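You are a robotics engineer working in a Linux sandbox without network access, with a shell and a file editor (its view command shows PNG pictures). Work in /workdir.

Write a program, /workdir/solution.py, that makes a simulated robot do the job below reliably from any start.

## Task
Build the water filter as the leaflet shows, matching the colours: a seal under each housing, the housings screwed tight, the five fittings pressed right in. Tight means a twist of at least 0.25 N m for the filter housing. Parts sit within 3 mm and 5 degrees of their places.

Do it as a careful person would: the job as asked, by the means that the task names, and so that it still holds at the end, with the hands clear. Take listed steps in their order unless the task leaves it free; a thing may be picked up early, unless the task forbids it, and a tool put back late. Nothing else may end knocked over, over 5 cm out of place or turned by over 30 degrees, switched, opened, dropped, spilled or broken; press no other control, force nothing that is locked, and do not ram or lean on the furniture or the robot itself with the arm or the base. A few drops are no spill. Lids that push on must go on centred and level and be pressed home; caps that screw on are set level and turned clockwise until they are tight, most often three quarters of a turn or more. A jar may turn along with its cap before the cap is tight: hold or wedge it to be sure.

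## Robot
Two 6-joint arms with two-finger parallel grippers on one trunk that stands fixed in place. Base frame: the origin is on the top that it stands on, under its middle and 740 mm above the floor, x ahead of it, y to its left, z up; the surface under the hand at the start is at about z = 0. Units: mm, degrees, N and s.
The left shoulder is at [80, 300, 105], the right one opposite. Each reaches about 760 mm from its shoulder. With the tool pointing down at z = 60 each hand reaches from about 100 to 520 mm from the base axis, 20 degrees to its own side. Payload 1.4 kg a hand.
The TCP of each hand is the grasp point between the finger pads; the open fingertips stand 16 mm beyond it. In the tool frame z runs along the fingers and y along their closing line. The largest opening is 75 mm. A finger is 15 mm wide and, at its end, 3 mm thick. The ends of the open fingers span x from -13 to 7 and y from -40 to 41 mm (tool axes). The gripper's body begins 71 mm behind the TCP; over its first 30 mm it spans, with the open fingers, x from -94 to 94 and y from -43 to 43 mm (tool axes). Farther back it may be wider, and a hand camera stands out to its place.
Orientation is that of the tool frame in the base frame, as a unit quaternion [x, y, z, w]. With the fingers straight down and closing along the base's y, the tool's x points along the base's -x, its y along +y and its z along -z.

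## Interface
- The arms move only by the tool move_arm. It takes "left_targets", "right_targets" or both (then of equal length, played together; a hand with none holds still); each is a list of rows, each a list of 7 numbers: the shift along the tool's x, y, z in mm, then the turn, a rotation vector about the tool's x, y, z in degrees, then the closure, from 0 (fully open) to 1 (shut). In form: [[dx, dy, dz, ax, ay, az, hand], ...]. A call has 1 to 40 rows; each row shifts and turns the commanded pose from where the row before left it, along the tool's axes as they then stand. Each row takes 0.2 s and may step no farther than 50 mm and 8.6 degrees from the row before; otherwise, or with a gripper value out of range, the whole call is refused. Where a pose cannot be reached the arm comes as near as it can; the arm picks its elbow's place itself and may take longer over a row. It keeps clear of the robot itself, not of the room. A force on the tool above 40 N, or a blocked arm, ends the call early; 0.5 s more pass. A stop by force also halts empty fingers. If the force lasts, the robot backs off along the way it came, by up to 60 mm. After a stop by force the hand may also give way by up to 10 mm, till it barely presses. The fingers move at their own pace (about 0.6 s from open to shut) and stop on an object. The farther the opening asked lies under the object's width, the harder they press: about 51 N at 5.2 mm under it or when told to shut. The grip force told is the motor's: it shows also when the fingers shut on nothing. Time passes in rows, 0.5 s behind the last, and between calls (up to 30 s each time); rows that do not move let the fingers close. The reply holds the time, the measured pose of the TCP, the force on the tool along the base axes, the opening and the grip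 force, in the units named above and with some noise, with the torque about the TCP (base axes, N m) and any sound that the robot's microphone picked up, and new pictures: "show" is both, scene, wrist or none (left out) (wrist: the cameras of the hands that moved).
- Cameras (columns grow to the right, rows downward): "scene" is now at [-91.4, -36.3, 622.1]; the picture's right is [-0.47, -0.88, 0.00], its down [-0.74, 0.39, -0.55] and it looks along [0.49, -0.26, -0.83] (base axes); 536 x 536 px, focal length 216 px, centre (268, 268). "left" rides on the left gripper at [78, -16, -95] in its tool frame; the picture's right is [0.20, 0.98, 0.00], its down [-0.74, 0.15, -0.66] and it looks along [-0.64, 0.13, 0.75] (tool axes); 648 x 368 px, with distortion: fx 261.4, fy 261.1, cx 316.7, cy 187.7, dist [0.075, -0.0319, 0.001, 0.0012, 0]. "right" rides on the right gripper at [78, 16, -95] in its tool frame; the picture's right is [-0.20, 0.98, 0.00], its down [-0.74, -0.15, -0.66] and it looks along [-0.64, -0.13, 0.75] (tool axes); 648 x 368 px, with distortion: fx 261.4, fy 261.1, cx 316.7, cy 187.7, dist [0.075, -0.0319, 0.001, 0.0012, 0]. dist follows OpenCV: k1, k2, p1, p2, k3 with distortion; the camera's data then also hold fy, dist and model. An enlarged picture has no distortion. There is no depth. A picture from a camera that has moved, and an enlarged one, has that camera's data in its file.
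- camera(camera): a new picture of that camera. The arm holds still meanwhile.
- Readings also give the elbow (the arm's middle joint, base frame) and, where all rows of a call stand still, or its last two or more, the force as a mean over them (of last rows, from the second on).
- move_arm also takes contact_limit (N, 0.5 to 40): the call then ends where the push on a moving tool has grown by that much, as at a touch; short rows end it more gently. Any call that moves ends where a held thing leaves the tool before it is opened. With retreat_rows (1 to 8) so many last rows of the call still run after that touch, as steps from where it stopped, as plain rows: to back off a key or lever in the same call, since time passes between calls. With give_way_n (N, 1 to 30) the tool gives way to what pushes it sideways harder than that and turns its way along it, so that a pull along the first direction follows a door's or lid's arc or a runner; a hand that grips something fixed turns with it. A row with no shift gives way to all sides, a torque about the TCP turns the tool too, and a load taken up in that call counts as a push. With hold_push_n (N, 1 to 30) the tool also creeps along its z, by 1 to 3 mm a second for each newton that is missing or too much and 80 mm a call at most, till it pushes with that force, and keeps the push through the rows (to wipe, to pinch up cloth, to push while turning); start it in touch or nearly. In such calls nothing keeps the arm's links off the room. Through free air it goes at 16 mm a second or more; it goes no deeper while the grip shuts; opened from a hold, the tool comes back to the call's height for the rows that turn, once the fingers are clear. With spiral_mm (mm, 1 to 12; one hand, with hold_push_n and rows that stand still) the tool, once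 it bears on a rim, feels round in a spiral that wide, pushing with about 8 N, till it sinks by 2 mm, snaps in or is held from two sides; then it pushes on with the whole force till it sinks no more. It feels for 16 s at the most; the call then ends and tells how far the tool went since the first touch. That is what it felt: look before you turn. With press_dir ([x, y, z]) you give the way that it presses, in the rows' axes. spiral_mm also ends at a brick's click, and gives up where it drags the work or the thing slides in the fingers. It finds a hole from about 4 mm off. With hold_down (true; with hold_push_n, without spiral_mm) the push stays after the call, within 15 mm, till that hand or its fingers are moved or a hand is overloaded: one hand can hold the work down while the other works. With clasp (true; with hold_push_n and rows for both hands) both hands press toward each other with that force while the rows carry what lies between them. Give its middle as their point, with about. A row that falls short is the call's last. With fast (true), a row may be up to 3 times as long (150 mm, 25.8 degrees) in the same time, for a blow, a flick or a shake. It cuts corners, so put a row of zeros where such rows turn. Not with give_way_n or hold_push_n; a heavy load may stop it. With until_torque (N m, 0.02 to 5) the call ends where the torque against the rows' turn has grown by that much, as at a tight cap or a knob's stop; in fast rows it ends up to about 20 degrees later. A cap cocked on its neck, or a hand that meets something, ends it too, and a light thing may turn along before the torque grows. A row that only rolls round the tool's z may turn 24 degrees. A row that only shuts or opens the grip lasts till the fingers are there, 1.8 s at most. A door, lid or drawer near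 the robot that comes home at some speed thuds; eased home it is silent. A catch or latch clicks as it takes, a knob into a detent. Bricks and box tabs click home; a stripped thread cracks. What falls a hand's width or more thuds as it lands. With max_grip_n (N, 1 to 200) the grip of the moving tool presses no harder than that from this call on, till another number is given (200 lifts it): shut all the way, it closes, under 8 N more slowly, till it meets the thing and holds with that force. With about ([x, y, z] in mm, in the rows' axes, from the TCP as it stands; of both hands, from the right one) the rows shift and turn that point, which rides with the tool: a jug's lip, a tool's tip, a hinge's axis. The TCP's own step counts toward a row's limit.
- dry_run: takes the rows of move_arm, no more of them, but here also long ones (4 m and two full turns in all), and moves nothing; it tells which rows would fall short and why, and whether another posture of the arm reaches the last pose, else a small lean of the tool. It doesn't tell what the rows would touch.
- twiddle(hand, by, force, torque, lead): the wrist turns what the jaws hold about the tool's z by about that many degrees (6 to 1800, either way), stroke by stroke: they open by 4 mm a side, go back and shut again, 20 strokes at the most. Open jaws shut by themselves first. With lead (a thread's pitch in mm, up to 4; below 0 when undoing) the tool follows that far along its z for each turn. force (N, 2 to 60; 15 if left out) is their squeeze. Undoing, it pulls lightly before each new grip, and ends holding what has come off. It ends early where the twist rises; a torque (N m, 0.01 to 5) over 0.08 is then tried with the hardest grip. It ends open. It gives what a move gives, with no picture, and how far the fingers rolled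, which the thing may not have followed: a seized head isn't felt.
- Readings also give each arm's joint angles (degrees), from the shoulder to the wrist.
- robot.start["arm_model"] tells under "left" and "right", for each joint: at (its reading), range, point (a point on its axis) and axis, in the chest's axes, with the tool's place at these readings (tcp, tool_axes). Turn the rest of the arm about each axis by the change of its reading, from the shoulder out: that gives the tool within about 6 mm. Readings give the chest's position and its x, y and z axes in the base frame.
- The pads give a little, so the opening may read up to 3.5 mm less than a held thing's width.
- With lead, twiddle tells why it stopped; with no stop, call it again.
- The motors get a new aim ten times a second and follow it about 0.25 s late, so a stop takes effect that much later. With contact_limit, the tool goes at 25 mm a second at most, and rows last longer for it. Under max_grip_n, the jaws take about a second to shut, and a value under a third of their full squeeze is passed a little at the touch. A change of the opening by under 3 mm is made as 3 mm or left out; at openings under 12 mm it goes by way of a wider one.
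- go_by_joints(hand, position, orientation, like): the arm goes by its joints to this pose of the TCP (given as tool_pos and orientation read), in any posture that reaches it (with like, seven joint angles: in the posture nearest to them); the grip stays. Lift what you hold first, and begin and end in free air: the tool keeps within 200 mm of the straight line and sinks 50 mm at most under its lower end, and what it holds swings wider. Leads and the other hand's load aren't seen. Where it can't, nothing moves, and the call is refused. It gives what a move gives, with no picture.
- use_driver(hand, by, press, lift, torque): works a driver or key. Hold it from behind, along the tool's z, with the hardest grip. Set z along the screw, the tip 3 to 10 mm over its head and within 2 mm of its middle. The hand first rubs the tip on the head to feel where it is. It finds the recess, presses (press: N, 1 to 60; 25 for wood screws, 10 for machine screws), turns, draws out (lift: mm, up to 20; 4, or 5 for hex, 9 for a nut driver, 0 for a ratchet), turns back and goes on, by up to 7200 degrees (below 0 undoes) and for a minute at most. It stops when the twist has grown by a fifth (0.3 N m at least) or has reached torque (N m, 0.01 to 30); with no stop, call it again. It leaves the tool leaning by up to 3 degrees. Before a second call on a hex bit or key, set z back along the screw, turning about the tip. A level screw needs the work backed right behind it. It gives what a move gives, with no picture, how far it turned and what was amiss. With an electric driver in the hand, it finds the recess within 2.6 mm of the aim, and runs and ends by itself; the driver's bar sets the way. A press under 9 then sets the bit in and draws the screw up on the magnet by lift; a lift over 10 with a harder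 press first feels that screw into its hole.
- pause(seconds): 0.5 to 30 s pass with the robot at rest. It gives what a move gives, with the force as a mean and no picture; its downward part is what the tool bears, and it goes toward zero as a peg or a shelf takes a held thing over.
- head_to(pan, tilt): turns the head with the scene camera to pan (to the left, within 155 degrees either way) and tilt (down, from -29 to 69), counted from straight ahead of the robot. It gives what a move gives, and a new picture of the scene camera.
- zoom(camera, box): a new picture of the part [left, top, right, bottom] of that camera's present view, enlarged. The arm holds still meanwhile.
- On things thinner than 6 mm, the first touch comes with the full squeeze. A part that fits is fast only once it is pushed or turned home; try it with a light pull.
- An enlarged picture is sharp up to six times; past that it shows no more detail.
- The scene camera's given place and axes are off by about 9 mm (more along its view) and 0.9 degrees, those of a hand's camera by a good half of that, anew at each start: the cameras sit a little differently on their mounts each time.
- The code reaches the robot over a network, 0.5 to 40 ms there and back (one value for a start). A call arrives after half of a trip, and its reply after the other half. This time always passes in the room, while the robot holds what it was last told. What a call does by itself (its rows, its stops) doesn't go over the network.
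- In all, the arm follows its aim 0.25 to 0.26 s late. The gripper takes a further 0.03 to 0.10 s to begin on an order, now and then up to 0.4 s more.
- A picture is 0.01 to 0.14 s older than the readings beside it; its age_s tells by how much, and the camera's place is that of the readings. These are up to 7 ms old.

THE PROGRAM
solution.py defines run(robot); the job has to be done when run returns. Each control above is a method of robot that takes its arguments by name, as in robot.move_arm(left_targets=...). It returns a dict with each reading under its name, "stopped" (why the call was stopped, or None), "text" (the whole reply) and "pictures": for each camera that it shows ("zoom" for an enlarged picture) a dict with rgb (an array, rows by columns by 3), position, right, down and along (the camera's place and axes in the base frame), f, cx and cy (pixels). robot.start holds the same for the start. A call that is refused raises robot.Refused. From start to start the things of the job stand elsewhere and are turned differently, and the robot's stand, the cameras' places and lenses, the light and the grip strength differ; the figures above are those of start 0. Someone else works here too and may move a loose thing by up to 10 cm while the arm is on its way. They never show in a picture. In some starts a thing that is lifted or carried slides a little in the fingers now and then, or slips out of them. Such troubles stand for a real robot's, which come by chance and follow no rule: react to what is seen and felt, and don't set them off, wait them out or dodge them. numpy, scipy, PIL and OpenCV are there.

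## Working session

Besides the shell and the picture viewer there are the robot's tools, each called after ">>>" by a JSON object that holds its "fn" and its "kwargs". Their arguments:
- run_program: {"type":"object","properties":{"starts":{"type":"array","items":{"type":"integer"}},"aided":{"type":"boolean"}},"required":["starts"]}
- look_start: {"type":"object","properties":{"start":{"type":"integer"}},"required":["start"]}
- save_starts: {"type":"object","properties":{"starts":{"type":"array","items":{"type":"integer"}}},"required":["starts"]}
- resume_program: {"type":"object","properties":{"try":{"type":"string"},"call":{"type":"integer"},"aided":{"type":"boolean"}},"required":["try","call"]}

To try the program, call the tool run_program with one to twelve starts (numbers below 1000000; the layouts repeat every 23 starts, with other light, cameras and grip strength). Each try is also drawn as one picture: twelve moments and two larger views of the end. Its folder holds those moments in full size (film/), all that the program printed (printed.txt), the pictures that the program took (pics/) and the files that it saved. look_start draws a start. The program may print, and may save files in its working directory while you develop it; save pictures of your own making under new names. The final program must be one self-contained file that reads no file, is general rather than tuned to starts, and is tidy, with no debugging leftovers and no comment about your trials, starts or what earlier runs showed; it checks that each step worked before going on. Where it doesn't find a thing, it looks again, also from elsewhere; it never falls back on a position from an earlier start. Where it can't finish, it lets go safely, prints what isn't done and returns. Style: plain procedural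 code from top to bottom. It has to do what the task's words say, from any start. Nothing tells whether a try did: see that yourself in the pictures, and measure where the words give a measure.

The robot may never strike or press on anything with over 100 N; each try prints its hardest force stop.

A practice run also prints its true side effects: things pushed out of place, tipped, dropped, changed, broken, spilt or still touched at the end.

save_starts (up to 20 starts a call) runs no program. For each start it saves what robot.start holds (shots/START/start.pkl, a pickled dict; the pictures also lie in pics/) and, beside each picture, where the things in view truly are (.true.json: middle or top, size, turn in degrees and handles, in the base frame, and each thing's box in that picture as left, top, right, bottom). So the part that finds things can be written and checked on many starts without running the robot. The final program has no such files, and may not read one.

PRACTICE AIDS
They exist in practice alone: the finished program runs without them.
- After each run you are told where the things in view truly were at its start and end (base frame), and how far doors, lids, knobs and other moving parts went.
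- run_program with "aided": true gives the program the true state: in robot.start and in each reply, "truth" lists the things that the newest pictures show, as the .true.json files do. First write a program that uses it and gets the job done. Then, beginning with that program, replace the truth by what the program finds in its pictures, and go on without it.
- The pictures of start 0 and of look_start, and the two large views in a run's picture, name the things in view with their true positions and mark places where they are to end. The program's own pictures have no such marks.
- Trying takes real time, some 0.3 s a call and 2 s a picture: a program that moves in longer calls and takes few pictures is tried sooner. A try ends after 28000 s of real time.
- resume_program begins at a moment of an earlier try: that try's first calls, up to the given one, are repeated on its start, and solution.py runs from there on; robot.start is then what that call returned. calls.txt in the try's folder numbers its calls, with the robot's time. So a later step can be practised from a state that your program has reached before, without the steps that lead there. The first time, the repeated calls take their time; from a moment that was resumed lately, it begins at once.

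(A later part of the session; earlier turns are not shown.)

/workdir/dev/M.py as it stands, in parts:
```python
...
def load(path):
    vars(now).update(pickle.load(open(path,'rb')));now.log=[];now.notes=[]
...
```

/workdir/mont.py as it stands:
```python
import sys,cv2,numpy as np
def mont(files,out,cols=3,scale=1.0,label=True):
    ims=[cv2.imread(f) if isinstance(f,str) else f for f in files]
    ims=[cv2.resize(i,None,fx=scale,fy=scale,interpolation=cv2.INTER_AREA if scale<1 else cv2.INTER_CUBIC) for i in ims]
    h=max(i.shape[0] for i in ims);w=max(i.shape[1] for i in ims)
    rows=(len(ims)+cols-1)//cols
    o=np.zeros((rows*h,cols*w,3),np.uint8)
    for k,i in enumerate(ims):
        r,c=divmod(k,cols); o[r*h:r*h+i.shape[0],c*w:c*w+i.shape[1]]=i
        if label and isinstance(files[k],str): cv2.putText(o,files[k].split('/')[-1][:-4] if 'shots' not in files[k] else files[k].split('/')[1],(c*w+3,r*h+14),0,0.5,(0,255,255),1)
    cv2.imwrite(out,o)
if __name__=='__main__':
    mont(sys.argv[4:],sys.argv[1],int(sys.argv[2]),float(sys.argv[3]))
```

```bash
cd /workdir && cat dev/M.py dev/fits.py dev/top.py dev/truth.py dev/fake.py; for f in /tmp/t3.py /tmp/t10.py /tmp/x1.py; do echo "--- $f"; cat $f; done; ls /tmp/*.py /tmp/*.pkl runs shots
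```

```text
import sys,glob,pickle,time,json;sys.path.insert(0,'/workdir')
for _f in sorted(glob.glob('/workdir/src/*.py')): exec(compile(open(_f).read(),_f,'exec'))
from mont import mont
np.set_printoptions(precision=2,suppress=True,linewidth=200)
def runlog(d): return pickle.load(open(d+'/log.pkl','rb'))
def runpic(d,L,i,cam):
    p=dict(L[i][2]['pictures'][cam]);f=f'{d}/pics/{i:03d}_{cam}.png';p['rgb']=cv2.imread(f)[...,::-1].copy();return p
def old_survey(d):
    L=runlog(d);sc=runpic(d,L,2,'scene');n=[i for i,l in enumerate(L) if l[0]=='camera'][0]
    big=cv2.resize(sc['rgb'],None,fx=4,fy=4,interpolation=cv2.INTER_CUBIC)
    for i in range(3,n):
        u,v=L[i][1]['box'][:2];t=runpic(d,L,i,'zoom')['rgb'];o=big[4*v:4*v+536,4*u:4*u+536];o[:]=np.clip(t*(o.mean((0,1))/t.mean((0,1))),0,255)
    b=np.array([L[i][1]['box'] for i in range(3,n)])*4;u,v=b[:,:2].min(0);U,V=b[:,2:].max(0)
    return dict(sc,rgb=big[v:V,u:U].copy(),f=sc['f']*4,cx=sc['cx']*4-u,cy=sc['cy']*4-v),L[n][2]['truth']
SURV=sorted(glob.glob('/workdir/runs/00[89]_start*'))
KIND={'filter base':'base','seal ring':'seal','sediment cartridge':'yellow','carbon cartridge':'black','resin cartridge':'orange','filter housing':'housing','inlet elbow':'elbow','pressure gauge':'gauge','drain bung':'bung','tap knob':'knob','swan spout':'spout'}
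def show(p,g=1.4): return np.clip(p['image'][...,::-1]*g,0,255).astype(np.uint8)
def paint(im,p,m,Tc,col=(0,255,255),z=1,screens=()):
    c=outline(m,Tc,p,600)
    for u in (pixel(p,apply(Tc,c['points']))+.5)*z-.5: cv2.circle(im,tuple(np.round(u).astype(int).tolist()),1 if z>1 else 0,col,-1)
def crop(p,m,Tc,n=260,screens=(),pad=1.4):
    uv=pixel(p,apply(Tc,m['faces'].reshape(-1,3)));w=min(np.ptp(uv,axis=0).max()*pad,700);c=(uv.min(0)+uv.max(0))/2;z=n/w
    A=np.array([[z,0,n/2-z*c[0]],[0,z,n/2-z*c[1]]]);im=cv2.warpAffine(show(p),A,(n,n),flags=cv2.INTER_CUBIC)
    for u in pixel(p,apply(Tc,outline(m,Tc,p,150)['points'])): cv2.circle(im,tuple(np.round(A@np.r_[u,1]).astype(int).tolist()),1,(0,255,255),-1)
    return im
PAL=np.array([(150,120,90),(255,255,255),(0,0,0),(0,0,220),(0,130,255),(0,230,230),(90,150,190),(0,170,0),(255,50,0),(255,200,120)],np.uint8)
def load(path):
    vars(now).update(pickle.load(open(path,'rb')));now.log=[];now.notes=[]
def looks_of(run):
    d=glob.glob(f'/workdir/runs/{run}*')[0];log,notes=pickle.load(open(d+'/log.pkl','rb'))
    looks=[n for n in notes if n[0]=='look'];files=sorted(glob.glob(d+'/pics/*_right.png')+glob.glob(d+'/pics/*_left.png'),key=lambda f:int(f.split('/')[-1].split('_')[0]))[-len(looks):]
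    for n,fn in zip(looks,files):
        p=picture(dict(n[8],rgb=cv2.imread(fn)[...,::-1].copy()));p['screens'].append(screen(p,apply(inv(n[4]),hand_faces(n[5]))));p['pose']=n[3];p['n']=n[2];p['note']=n
        yield p
def sheet(ims,k):
    ims=list(ims);ims+=[ims[0]*0]*(-len(ims)%k);cv2.imwrite('/tmp/a.png',np.vstack([np.hstack(ims[i:i+k]) for i in range(0,len(ims),k)]))
# usage: fits.py RUN [from to] : the hand pictures with the fitted outlines
exec(open('/workdir/dev/M.py').read())
d=glob.glob(f'/workdir/runs/{sys.argv[1]}*')[0];log,notes=pickle.load(open(d+'/log.pkl','rb'))
sel=[int(a) for a in sys.argv[2:]];ims=[]
def rawpic(d,h,i):
    j=json.load(open(f'{d}/pics/{i:03d}_{h}.json'));return j
looks=[n for n in notes if n[0]=='look'];files=sorted(glob.glob(d+'/pics/*_right.png')+glob.glob(d+'/pics/*_left.png'),key=lambda f:int(f.split('/')[-1].split('_')[0]))[-len(looks):]
for n,fn in zip(looks,files):
    if (len(sel)==2 and not sel[0]<=n[2]<=sel[1]) or (len(sel) not in (0,2) and n[2] not in sel): continue
    h,i=n[1:3];p=picture(dict(n[8],rgb=cv2.imread(fn)[...,::-1].copy()))
    p['screens'].append(screen(p,apply(inv(n[4]),hand_faces(n[5]))))
    im=show(p,1.25);txt=str(i)
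    for f in notes:
        if f[0]=='fit' and f[1]==i: paint(im,p,SHAPES[f[2]],f[3],(0,255,0) if f[2]=='base' else (0,255,255));txt+=f' {f[2]} {f[4]:.2f}'
    cv2.putText(im,txt,(5,20),0,.6,(0,0,255),2);ims.append(im)
ims=ims[:12];k=2 if len(ims)<5 else 3;ims+=[ims[0]*0]*(-len(ims)%k)
im=np.vstack([np.hstack(ims[i:i+k]) for i in range(0,len(ims),k)])
cv2.imwrite('/tmp/a.png',cv2.resize(im,None,fx=1.4,fy=1.4) if k==2 else im)
def topview(x0=0,x1=680,y0=-700,y1=300,z=1.,text=''):
    im=np.full((int((y1-y0)*z),int((x1-x0)*z),3),60,np.uint8);X,Y=np.meshgrid(x0+np.arange(im.shape[1])/z,y1-np.arange(im.shape[0])/z)
    i=((X-CELLS[0,0,0])/CELL+.5).astype(int).clip(0,CELLS.shape[0]-1);j=((Y-CELLS[0,0,1])/CELL+.5).astype(int).clip(0,CELLS.shape[1]-1)
    for k,col in enumerate([(120,0,120),(0,110,0),(0,130,130),(0,0,150)]): im[now.fields[k][2][i,j]==0]=col
    im[Y<now.wall]=(150,150,150)
    def px(P): return np.round(np.stack([P[...,0]-x0,y1-P[...,1]],-1)*z).astype(np.int32)
    P=np.stack([X,Y,0*X+4],-1)
    for s in FIXTURES+solids_of('base',now.base)[:1]: im[distance(s,P)<0]=(200,200,200)
    C=dict(rack=(60,110,150),board=(60,110,150),seal=(0,0,255),yellow=(0,230,230),black=(0,0,0),orange=(0,130,255),housing=(255,200,120),elbow=(255,50,0),gauge=(0,0,0),bung=(0,0,255),knob=(0,200,0),spout=(255,255,255))
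    for t in now.things:
        if t.pose is not None:
            for f in px(apply(t.pose,SHAPES[t.kind]['faces'])): cv2.fillConvexPoly(im,f,C[t.kind])
    cv2.putText(im,text,(5,20),0,.7,(0,255,255),2);return im
import json,glob
def truth(s):
    out=[]
    for f in sorted(glob.glob(f'/workdir/shots/{s}/pics/*.true.json')):
        for t in json.load(open(f))['things']:
            if not any(o['name']==t['name'] and o['centre']==t['centre'] for o in out): out.append(t)
    return out
if __name__=='__main__':
  for s in range(23):
    T=truth(s);o=f'{s:2d} '
    for n,k in [('filter base','B'),('inlet elbow','E'),('drain bung','b'),('tap knob','K'),('gauge','G'),('swan spout','S'),('filter housing','H'),('cartridge','C')]:
        for t in T:
            if n in t['name']: o+='%s(%d,%d%s) '%(k,t['centre'][0],t['centre'][1],',%d'%t['yaw'] if k=='B' or (k=='H' and t['tilt']==90) else '')
    print(o)
# kinematic stand-in for the robot, to try planning code offline
class Fake:
    def __init__(s):
        s.C={h:forward(h,np.radians([0,25,-15,80,0,0])) for h in SIDE};s.o={h:75. for h in SIDE};s.rows=0
        eye=lambda h:twist([78,16*SIDE[h],-95,0,0,0])@twist([0,0,0,-.51,-.63,1.69] if h=='right' else [0,0,0,-.63,-.42,1.32])
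        s.start=s.reply();s.start['pictures']={}
        for h in SIDE:
            R=np.array([[-.2*SIDE[h],.98,0],[-.74,-.15*SIDE[h],-.66],[-.64,-.13*SIDE[h],.75]]).T;T=s.C[h]@shift(78,16*SIDE[h],-95);R=T[:3,:3]@R
            s.start['pictures'][h]=dict(position=T[:3,3],right=R[:,0],down=R[:,1],along=R[:,2])
    def reply(s):
        r=dict(stopped=None,text='',pictures={})
        for h,T in s.C.items(): r.update({h+'_tool_pos':T[:3,3],h+'_orientation':Rotation.from_matrix(T[:3,:3]).as_quat(),h+'_opening':s.o[h],h+'_ft_force':[0,0,0],h+'_wrist_torque':[0,0,0]})
        return r
    def move_arm(s,**k):
        for h in SIDE:
            for r in k.get(h+'_targets',[]):
                assert size(np.array(r[:3]))<=50 and size(np.array(r[3:6]))<=8.6
                s.C[h]=s.C[h]@twist(np.r_[r[:3],np.radians(r[3:6])]);s.o[h]=75*(1-r[6]);s.rows+=1
        return s.reply()
def fake_world(w):
    wake(Fake());arms=now.arms;vars(now).update({k:v for k,v in pickle.loads(pickle.dumps(w)).items() if k!='arms'});now.arms=arms
    for h in SIDE: now.arms[h].usable=True;drive(h,[PARK])
--- /tmp/t3.py
exec(open('dev/M.py').read())
cv2.setNumThreads(1)
S=pickle.load(open('/tmp/surv.pkl','rb'));W=[]
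for d,raw,tr in S[int(sys.argv[1])::2]:
    t0=time.time();p=picture(raw);o=d[-12:]+' '
    now.arms={h:SimpleNamespace(q=PARK) for h in SIDE};now.things=[]
    sc,T=detect('base',p,np.array([280,-200]),400,loose=3)[0]
    now.base=B=levelled(T);p['pose']=B@inv(T)@p['pose'];p["shadow"]=mask_robot(p,SIDE,3)
    tb=[t for t in tr if t['name']=='filter base'][0];D=shift(*tb['centre'][:2],0)@turn(2,tb['yaw']*DEG)@inv(B)
    account_for(p,'base',B);db=find_things(p,B[:3,3],520);map_room(p)
    for t in now.things:
        e=[size(apply(D,middle(t))-u['centre']) for u in tr if KIND.get(u['name'])==t.kind]
        if e and min(e)>(9 if t.kind=='elbow' else 4.5): o+=f' {t.kind}/{min(e):.0f}'
    o+=' MISSING '+str([k for k,n in WANTED.items() if sum(t.kind==k for t in now.things)<n])+f' wall {apply(D,[400,now.wall,0])[1]:.0f} D {untwist(D)[[0,1]]} {time.time()-t0:.1f}s'
    print(o,[(k,c[:2].round()) for k,c in db if sum(t.kind==k for t in now.things)<WANTED[k]],flush=True)
    top=labels(dict(a=show(p)[...,0]),pixel(p,apply(inv(p['pose']),CELLS)),'a');im=np.dstack([top]*3)
    for k,col in enumerate([(255,0,255),(0,255,0),(0,255,255),(0,0,255)]): im[now.fields[k][2]==0]=im[now.fields[k][2]==0]//2+np.array(col,np.uint8)//2
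    im[:,abs(CELLS[0,:,1]-now.wall)<2.1]=(255,255,0)
    for t in now.things: cv2.circle(im,tuple(((middle(t)[:2]-CELLS[0,0,:2])/CELL)[::-1].astype(int).tolist()),3,(255,128,0),-1)
    cv2.imwrite(f'/tmp/m_{d[-12:].split("start")[1]}.png',im[::-1,::-1][:,50:-30])
    W.append((d,dict(vars(now)),tr,D))
pickle.dump(W,open(f'/tmp/world{sys.argv[1]}.pkl','wb'))
--- /tmp/t10.py
# planning statistics on truth layouts
exec(open('dev/M.py').read());exec(open('dev/fake.py').read());cv2.setNumThreads(1)
def seat_for(kind, colour=None):
    if kind in SOCKETS: return SimpleNamespace(pose=SOCKETS[kind][0] @ shift(0, 0, SOCKET_TOP - 15), rise=24, short=1.5)
    rise, short = {'seal': (28, 10), 'housing': (104, 10)}.get(kind, (32, 0))
    return SimpleNamespace(pose=NECKS[colour] @ shift(0, 0, DECK), rise=rise, short=short)
print({k:len(v) for k,v in GRASPS.items()})
def lean(g): return '%d/w%d/o%d'%(np.degrees(np.arctan2(g.tool[2,0],-g.tool[2,2])),g.width,g.opening)
for d,w,tr,D in pickle.load(open(f'/tmp/world{sys.argv[1]}.pkl','rb')):
    fake_world(w);out=d[-8:]+': ';t0=time.time()
    R=[t for t in now.things if t.kind=='rack'][0];R.pose=levelled(R.pose)
    if R.pose[0,0]<0: R.pose=R.pose@turn(2,np.pi)
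    now.things.append(SimpleNamespace(kind='spout',pose=R.pose@shift(-83.5,-29.7,8.5)@turn(2,-90*DEG)@turn(0,3*DEG),seat=None))
    now.things=[t for t in now.things if t.kind!='board' or size(t.pose[:2,3]-R.pose[:2,3])>60]
    tall=now.fields[0][2]==0;tall[CELLS[:,0,0]>740]=0;n,gr,st,_=cv2.connectedComponentsWithStats(tall.astype(np.uint8));new=CELLS[...,0]>740
    for k in range(1,n):
        i,j=np.nonzero(gr==k);front=j[i<i.min()+12];new[i.min():,front.min():front.max()+1]=1
    now.fields[0]=(450,.6,cv2.distanceTransform(1-new.astype(np.uint8),cv2.DIST_L2,5)*CELL);now.wall-=3
    for t in now.things: t.trouble=dict(left=0,right=0)
    far=sorted(NECKS,key=lambda c:-min(size((now.base@NECKS[c])[:2,3]-(60,y)) for y in(-300,300)))
    for kind,col in [('seal',c) for c in far]+[(c,c) for c in far]+[('housing',c) for c in far]+[(k,None) for k in('bung','gauge','elbow','spout','knob')]:
        ts=[t for t in now.things if t.kind==kind and not t.seat];seat=seat_for(kind,col)
        if not ts:
            out+=f'{kind[:3]}:missing ';now.things.append(SimpleNamespace(kind=kind,pose=now.base@seat.pose,seat=seat));continue
        pl=plan_fetch(ts,seat)
        if pl and pl.cost<3 and kind not in SOCKETS: t=pl.thing
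        elif pl is None:
            t=ts[0];out+=f'{kind[:3]}:NONE(pick %.0f seat %.0f) '%(min(rate_picks(h,t,t.pose,GRASPS[kind]).min() for h in SIDE),min(rate_seats(h,t,seat,GRASPS[kind]).min() for h in SIDE))
        else: t=pl.thing;out+=f'{kind[:3]}:{pl.cost:.0f}{pl.hand[0]}{"*" if pl.place is not None else ""}{"o"*pl.grasp.odd}'+(f'({lean(pl.grasp)} p{rate_picks(pl.hand,t,t.pose,[pl.grasp]).min():.0f}) ' if pl.cost>14 else ' ')
        t.pose,t.seat=now.base@seat.pose,seat
    print(out,'%.0fs'%(time.time()-t0),flush=True)
--- /tmp/x1.py
def run(robot):
    try:
        wake(robot); scene=survey(); checkpoint('survey')
        print([t.kind for t in now.things])
        calibrate(scene); map_room(scene); checkpoint('calibrated')
        print(now.notes[-2:][0][:2] if 0 else [n for n in now.notes if n[0]=='fit'][-1][1])
        for h,a in now.arms.items(): print(h,a.model[:18]/DEG,a.model[18:21],a.model[21:]/DEG)
        print('base',now.base[:2,3],untwist(now.base)[5]/DEG)
    finally: dump()
/tmp/bv.pkl
/tmp/bv2.pkl
/tmp/cam.pkl
/tmp/col.py
/tmp/g.py
/tmp/pv.pkl
/tmp/surv.pkl
/tmp/t.py
/tmp/t1.py
/tmp/t10.py
/tmp/t11.py
/tmp/t2.py
/tmp/t3.py
/tmp/t4.py
/tmp/t5.py
/tmp/t6.py
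/tmp/t7.py
/tmp/t8.py
/tmp/t9.py
/tmp/v.py
/tmp/world0.pkl
/tmp/world1.pkl
/tmp/x1.py
/tmp/x2.py
/tmp/x3.py
/tmp/x4.py

runs:
002_start1
004_start1
005_start1
006_start1
007_start1
008_start0
008_start13
008_start2
008_start4
009_start1
009_start10
009_start12
009_start14
009_start17
009_start19
009_start20
009_start22
009_start3
009_start8
010_start13
011_start0
011_start1
011_start13
012_start1
013_start1
014_start1
015_start1
016_start1
017_start1
018_start1
019_start1
020_start1
021_start1
022_start1
023_start1
024_start1
025_start1
026_start1

shots:
0
1
10
11
12
13
14
15
16
17
18
19
2
20
21
22
23
24
25
3
4
5
6
7
8
9
```

View /workdir/start0/pics/000_scene.png

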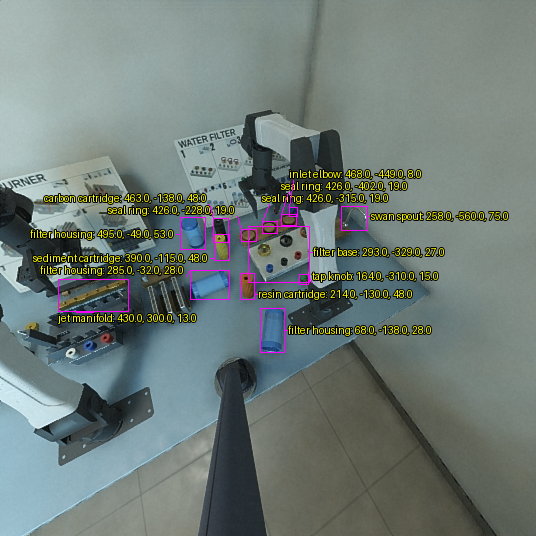

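```bash
cd /workdir && for f in /tmp/x2.py /tmp/x3.py /tmp/x4.py; do echo "--- $f"; cat $f; done; cat runs/026_start1/printed.txt | head -60; python dev/truth.py
```

```text
--- /tmp/x2.py
def plan(thing,seat):
    best=(np.inf,)
    for h in SIDE:
        a=rate_picks(h,thing);b=rate_seats(h,thing,seat,np.isfinite(a.min(0)));c=a.min(0)+b.min(0);g=c.argmin()
        if c[g]<best[0]: best=(c[g],h,g,SPINS[a[:,g].argmin()],SPINS[b[:,g].argmin()])
    return best
def fetch(thing,seat,force):
    c,h,g,s0,s1=plan(thing,seat);arm=now.arms[h];G=GRASPS[thing.kind][0][g];w=GRASPS[thing.kind][1][g]
    print('PLAN',thing.kind,c,h,'lean',np.degrees(np.arctan2(G[2,0],-G[2,2])),inv(G)[:3,3])
    grip(h,min(w+15,75),max_grip_n=200)
    assert travel(h,inverse(h,backed_off(thing.pose@s0@G))[0])
    p=look(h);enter_others(p,thing);sc,T=settle(thing.kind,thing.pose,p,[10,6,4,2.5,1.5,1]);print('  seen',len(now.log),sc,apply(T,SHAPES[thing.kind]['centre'])-middle(thing),apply(T,SHAPES[thing.kind]['centre']))
    now.notes.append(('fit',len(now.log),thing.kind,inv(p['pose'])@T,sc))
    thing.pose=T;take(h,thing,s0,g,force);sight_held(h,look(h))
    return h,s1
def over(h,seat,s1,height,tol=.6):
    arm=now.arms[h]
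    assert travel(h,inverse(h,now.base@seat.pose@shift(0,0,seat.rise+6)@s1@inv(arm.in_hand))[0])
    for k in range(3):
        p=look(h);enter_others(p);sight_held(h,p);B=local_base(p)
        e=untwist(inv(B@seat.pose@s1)@arm.tool@arm.in_hand);print('  OFF',e[:3],e[3:]/DEG)
        if k and size(e[:2])<tol or k==2: break
        goal=B@seat.pose@shift(0,0,height)@s1@inv(arm.in_hand)
        pinpoint(h,goal,raised(goal,-12),arm.in_hand[:3,3],tol)
    return B
def lower(h,B,seat,s1,heights):
    arm=now.arms[h]
    for z in heights:
        st=drive(h,line(h,arm.tool,B@seat.pose@shift(0,0,z)@s1@inv(arm.in_hand),3),6,still=3)
        e=untwist(inv(B@seat.pose@s1)@arm.tool@arm.in_hand);print('  low',len(now.log),z,e[:3],e[3:]/DEG,arm.force,st)
def let_go(h,spare=8):
    arm=now.arms[h];t=arm.held;t.pose=arm.tool@arm.in_hand
    grip(h,min(75,max(arm.opening+spare+3,14)),max_grip_n=200);arm.held=None
    drive(h,line(h,arm.tool,backed_off(arm.tool)),12)
    p=look(h);enter_others(p,t);B=local_base(p);return t,p,B
def check(t,p,B,seat,z=0):
    T0=B@seat.pose@shift(0,0,z);sc,T=settle(t.kind,T0,p,[6,4,2.5,1.5,1],(2,2,6,4,4,90));e=untwist(inv(B@seat.pose)@T);print('  SEATED',len(now.log),sc,e[:3],e[3:]/DEG)
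    now.notes.append(('fit',len(now.log),t.kind,inv(p['pose'])@T,sc));t.pose=now.base@inv(B)@T;t.seat=seat
--- /tmp/x3.py
def run(robot):
    restore(robot,'/workdir/runs/018_start1/state_105.pkl')
    try:
        for kind in ('bung','elbow'):
            seat=seat_for(kind);t=[t for t in now.things if t.kind==kind][0]
            if np.isinf(plan(t,seat)[0]): print('no plan',kind);continue
            h,s1=fetch(t,seat,30);checkpoint('held');arm=now.arms[h]
            B=over(h,seat,s1,20,.5);checkpoint('over');lower(h,B,seat,s1,(16,13,10,7,4));look(h)
            for F in (3,6,10,15,20,26):
                q=inverse(h,B@seat.pose@s1@inv(arm.in_hand))[0];pt=(B@seat.pose)[:3,3]
                st=drive(h,[q],4,push=jacobian(h,q,pt)@[0,0,-F,0,0,0]/STIFFNESS,still=3)
                e=untwist(inv(B@seat.pose@s1)@arm.tool@arm.in_hand);print('  push',len(now.log),F,e[:3],e[3:]/DEG,arm.force,st,now.log[-1][2]['text'].split('head pan')[1][22:])
            look(h);drive(h,[q],4)
            t,p,B=let_go(h,12);check(t,p,B,seat,0);checkpoint(kind)
    finally: dump()
--- /tmp/x4.py
def run(robot):
    restore(robot,'/workdir/runs/023_start1/state_143.pkl')
    try:
        h='right';arm=now.arms[h];t=[t for t in now.things if t.kind=='bung'][0];print(t.pose[:3,3],arm.tool[:3,3])
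        t.pose=now.base@SOCKETS['bung'][0]@shift(0,0,32.8)
        gs=GRASPS['bung'];c=rate_picks(h,t,t.pose[None],gs)[0];c=c+np.roll(c,1,0)+np.roll(c,2,0)+np.roll(c,3,0)+np.array([9*(1+g.tool[2,2]) for g in gs]);s,g=np.unravel_index(c.argmin(),c.shape);g=gs[g];print(c.min(),g)
        tool=t.pose@SPINS[s]@g.tool;print(travel(h,inverse(h,backed_off(tool,g.back))[0]));grip(h,g.opening);approach(h,tool);grip(h,0,max_grip_n=50);print(arm.opening)
        for a in range(5,46,5):
            drive(h,line(h,arm.tool,t.pose@SPINS[s]@turn(2,-a*DEG)@g.tool),6,still=2);print(a,untwist(arm.tool@inv(tool))[3:]/DEG,arm.force,arm.torque)
        for F in (3,6):
            drive(h,[arm.q],4,push=jacobian(h,arm.q,arm.tool[:3,3])@[0,0,F,0,0,0]/STIFFNESS,still=3);print(F,arm.tool[:3,3],arm.force)
        drive(h,[arm.q],4);grip(h,g.opening);drive(h,line(h,arm.tool,backed_off(arm.tool,g.back)),12);look(h)
    finally: dump()
[ 244.93 -115.12   34.58] [220.1  -99.95 112.02]
2.654360369764715 namespace(tool=array([[-1.,  0.,  0., -0.],
       [ 0.,  1.,  0.,  0.],
       [-0.,  0., -1., 35.],
       [ 0.,  0.,  0.,  1.]]), width=20.5, opening=35.5, cost=0.6, back=np.int64(28))
True
  app 146 [-0.52 -0.02  1.35] [ 0.19 -0.35  0.06  0.07 -0.2   0.11] [ 0.3 -1.1  0.9]
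19.4
5 [-0.13 -0.29 -4.31] [-2.3 -0.6  1.8] [0.03 0.   0.12]
10 [-0.17 -0.48 -8.82] [-1.6 -0.2  2.4] [0.   0.02 0.11]
15 [  0.22  -0.2  -13.85] [-1.3 -0.6  3.2] [ 0.02 -0.06  0.15]
20 [  0.21   0.01 -18.93] [-1.4 -1.   3.3] [ 0.02 -0.01  0.15]
25 [  0.23  -0.03 -23.94] [0.3 0.2 3.1] [ 0.04 -0.03  0.14]
30 [  0.13   0.12 -29.08] [0.7 0.7 3.5] [-0.04 -0.03  0.15]
35 [  0.09   0.18 -33.95] [1.2 1.5 3.9] [-0.01  0.01  0.13]
40 [ -0.05   0.18 -39.09] [2.4 1.5 4.6] [-0.08  0.05  0.13]
45 [ -0.29   0.12 -43.74] [1.5 0.6 4.9] [-0.02 -0.03  0.18]
3 [ 246.1  -116.89   69.08] [1.3 1.6 0.6]
6 [ 245.7  -116.98   69.29] [ 0.5  1.1 -2.9]
 0 B(293,-329,-89) E(468,-449) b(501,-388) K(164,-310) G(588,-579) S(258,-560) H(68,-138,-34) H(285,-32,89) H(495,-49) C(390,-115) C(463,-138) C(214,-130) 
 1 B(293,-115,-90) E(519,-154) b(514,-5) K(623,-351) S(242,-347) H(281,70,170) H(237,186) H(449,120,-97) C(80,-90) C(501,-214) C(510,-76) 
 2 B(293,-315,-90) E(198,-611) b(176,-519) K(433,-598) S(288,-579) H(133,-130,-65) H(286,-32,-10) H(493,-13,9) C(250,-124) C(511,-309) C(515,-100) 
 3 B(293,-165,-90) E(285,-457) b(350,-469) K(396,-312) H(226,73,-140) H(354,91) H(491,158,145) C(160,-147) C(406,-3) C(487,49) 
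 4 B(284,-103,89) E(505,-200) b(424,-299) G(431,-371) S(133,-378) H(148,107,104) H(328,110,-114) H(445,140,-94) C(545,181) C(499,-107) C(150,-27) 
 5 B(302,-221,-89) E(362,-510) b(134,-187) K(506,-222) G(485,-396) S(124,-494) H(145,2,-35) H(277,0) H(412,86,-4) C(432,-39) C(500,-153) C(280,93) 
 6 B(300,-82,-92) E(512,-207) b(584,-369) K(487,-332) S(213,-375) H(157,34) H(299,161,63) H(479,109,-146) C(176,-150) C(137,150) C(163,-215) 
 7 B(290,-123,-89) E(486,-290) b(126,-217) K(311,-418) G(532,-360) S(232,-358) H(154,157,16) H(292,187,175) H(425,132,-90) C(151,-32) C(89,-5) C(330,87) 
 8 B(218,-122,100) E(510,-409) b(341,-170) K(425,-421) G(358,-422) S(258,-360) H(197,192,10) H(313,169,-119) H(450,110) C(286,68) C(376,60) C(464,203) 
 9 B(293,-165,-90) E(207,-339) b(514,-150) K(505,-236) G(493,-314) S(276,-427) H(246,99,23) H(412,10,90) H(428,109) C(502,168) C(478,18) C(135,-63) 
10 B(307,-318,-91) E(362,-621) b(156,-506) K(192,-452) G(536,-610) S(258,-560) H(124,-78,-121) H(295,-21,-12) H(474,-24,-7) C(127,-211) C(190,-273) C(316,-138) 
11 B(273,-119,86) E(392,-412) b(498,-179) K(559,-389) G(500,-272) S(258,-360) H(109,77,64) H(257,160) H(365,129,110) C(141,-137) C(461,101) C(501,-54) 
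12 B(298,-150,-93) E(426,-429) b(190,-197) K(503,-179) G(495,-274) H(126,-33,165) H(430,46,95) H(544,155,-162) C(506,73) C(265,59) C(112,-155) 
13 B(215,-94,178) E(322,-409) b(390,-404) K(463,-425) G(173,-274) S(286,-355) H(119,154,-145) H(239,65) H(501,190,22) C(398,71) C(494,102) C(324,68) 
14 B(303,-120,-88) E(167,-295) b(149,-208) K(238,-311) G(147,-42) S(270,-362) H(262,88,-35) H(285,179,174) H(492,95,89) C(511,216) C(398,120) C(101,124) 
15 B(293,-115,-90) E(176,-297) b(185,-122) K(502,-257) G(441,-373) S(231,-377) H(261,174,69) H(373,93,-178) H(489,183,-109) C(165,54) C(105,-11) C(122,-114) 
16 B(299,-102,-87) E(497,-256) b(294,-419) K(466,-409) G(401,-399) S(268,-336) H(170,162,116) H(303,148,-84) H(494,216,32) C(123,-70) C(493,-95) C(440,57) 
17 B(251,-321,-90) E(435,-609) b(506,-437) K(516,-576) G(58,-428) S(247,-561) H(120,-129,21) H(325,-24) H(406,-29) C(309,-139) C(243,-85) C(486,-28) 
18 B(302,-126,-92) E(388,-415) b(217,-320) G(503,-76) S(296,-357) H(157,98,-3) H(331,147,8) H(471,137,54) C(160,182) C(158,-59) C(158,-141) 
19 B(195,-144,166) E(192,-312) b(509,-362) K(493,-168) G(522,-430) S(240,-365) H(101,103,-11) H(378,93) H(497,187,171) C(176,22) C(387,164) C(300,159) 
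20 B(293,-217,-92) E(346,-531) K(457,-506) G(503,-197) S(259,-460) H(102,108,-76) H(335,-11,-12) H(481,42,113) C(223,31) C(155,-246) C(98,-164) 
21 B(287,-206,-87) E(494,-529) b(171,-183) G(505,-295) S(206,-496) H(134,83,51) H(318,25) H(451,25,172) C(106,-177) C(473,-55) C(508,-203) 
22 B(293,-115,-90) E(499,-261) b(494,-111) K(413,-408) G(609,-357) S(258,-360) H(144,61,-22) H(362,106,146) H(475,154,40) C(138,-73) C(512,23) C(273,86) 
```

```bash
cd /workdir && (OMP_NUM_THREADS=1 python /tmp/t3.py 0 > /tmp/o0.txt 2>&1 & OMP_NUM_THREADS=1 python /tmp/t3.py 1 > /tmp/o1.txt 2>&1; wait; cat /tmp/o0.txt /tmp/o1.txt)
```

```text
s/008_start0  MISSING [] wall -645 D [ 1.68 -2.47] 13.0s []
s/008_start2  MISSING ['gauge'] wall -644 D [12.07 -3.06] 14.4s []
s/009_start1  knob/11 MISSING ['gauge'] wall -446 D [ 7.7  -2.22] 14.6s []
/009_start12  MISSING ['elbow'] wall -495 D [ 5.77 -6.04] 13.7s [('elbow', array([ 430., -432.])), ('elbow', array([ 429., -432.]))]
/009_start17  MISSING ['orange', 'housing', 'gauge'] wall -645 D [-3.06 -8.62] 9.5s [('orange', array([488., -18.])), ('housing', array([409., -19.])), ('housing', array([433., -19.]))]
/009_start20  MISSING ['elbow', 'gauge'] wall -548 D [-3.27 16.23] 15.5s [('elbow', array([ 354., -545.]))]
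s/009_start3  MISSING ['knob', 'bung'] wall -494 D [ 1.03 -0.6 ] 10.9s [('knob', array([ 403., -303.])), ('knob', array([ 402., -302.])), ('knob', array([ 400., -306.])), ('knob', array([ 401., -306.])), ('knob', array([ 387., -300.])), ('knob', array([ 761., -160.])), ('knob', array([ 762., -160.])), ('knob', array([ 758., -178.])), ('knob', array([ 387., -305.])), ('bung', array([ 351., -465.])), ('bung', array([419., 223.])), ('bung', array([410., 226.])), ('bung', array([415., 214.]))]
/008_start13  MISSING ['orange'] wall -448 D [ 4.51 -1.  ] 11.2s [('orange', array([378.,  76.])), ('orange', array([368.,  79.]))]
s/008_start4  MISSING [] wall -446 D [ 3.64 10.37] 12.6s []
/009_start10  MISSING [] wall -641 D [-1.62 -0.79] 11.3s []
/009_start14  bung/5 MISSING [] wall -444 D [7.56 3.1 ] 14.0s []
/009_start19  MISSING ['gauge'] wall -449 D [-8.08 -6.18] 11.5s []
/009_start22  knob/8 MISSING [] wall -444 D [-5.99  9.53] 14.8s []
s/009_start8  MISSING ['gauge'] wall -444 D [ 5.38 -8.86] 10.6s []
```

```bash
cd /workdir && cat > /tmp/v2.py <<'E'
exec(open('dev/M.py').read())
S=pickle.load(open('/tmp/surv.pkl','rb'))
ims=[]
for d,raw,tr in S:
    if d.split('start')[1] in sys.argv[1:]:
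        im=np.clip(raw['rgb'][...,::-1]*1.3,0,255).astype(np.uint8);print(im.shape);ims.append(im)
cv2.imwrite('/tmp/a.png',ims[0])
E
python /tmp/v2.py 3
```

```text
(1072, 1608, 3)
```

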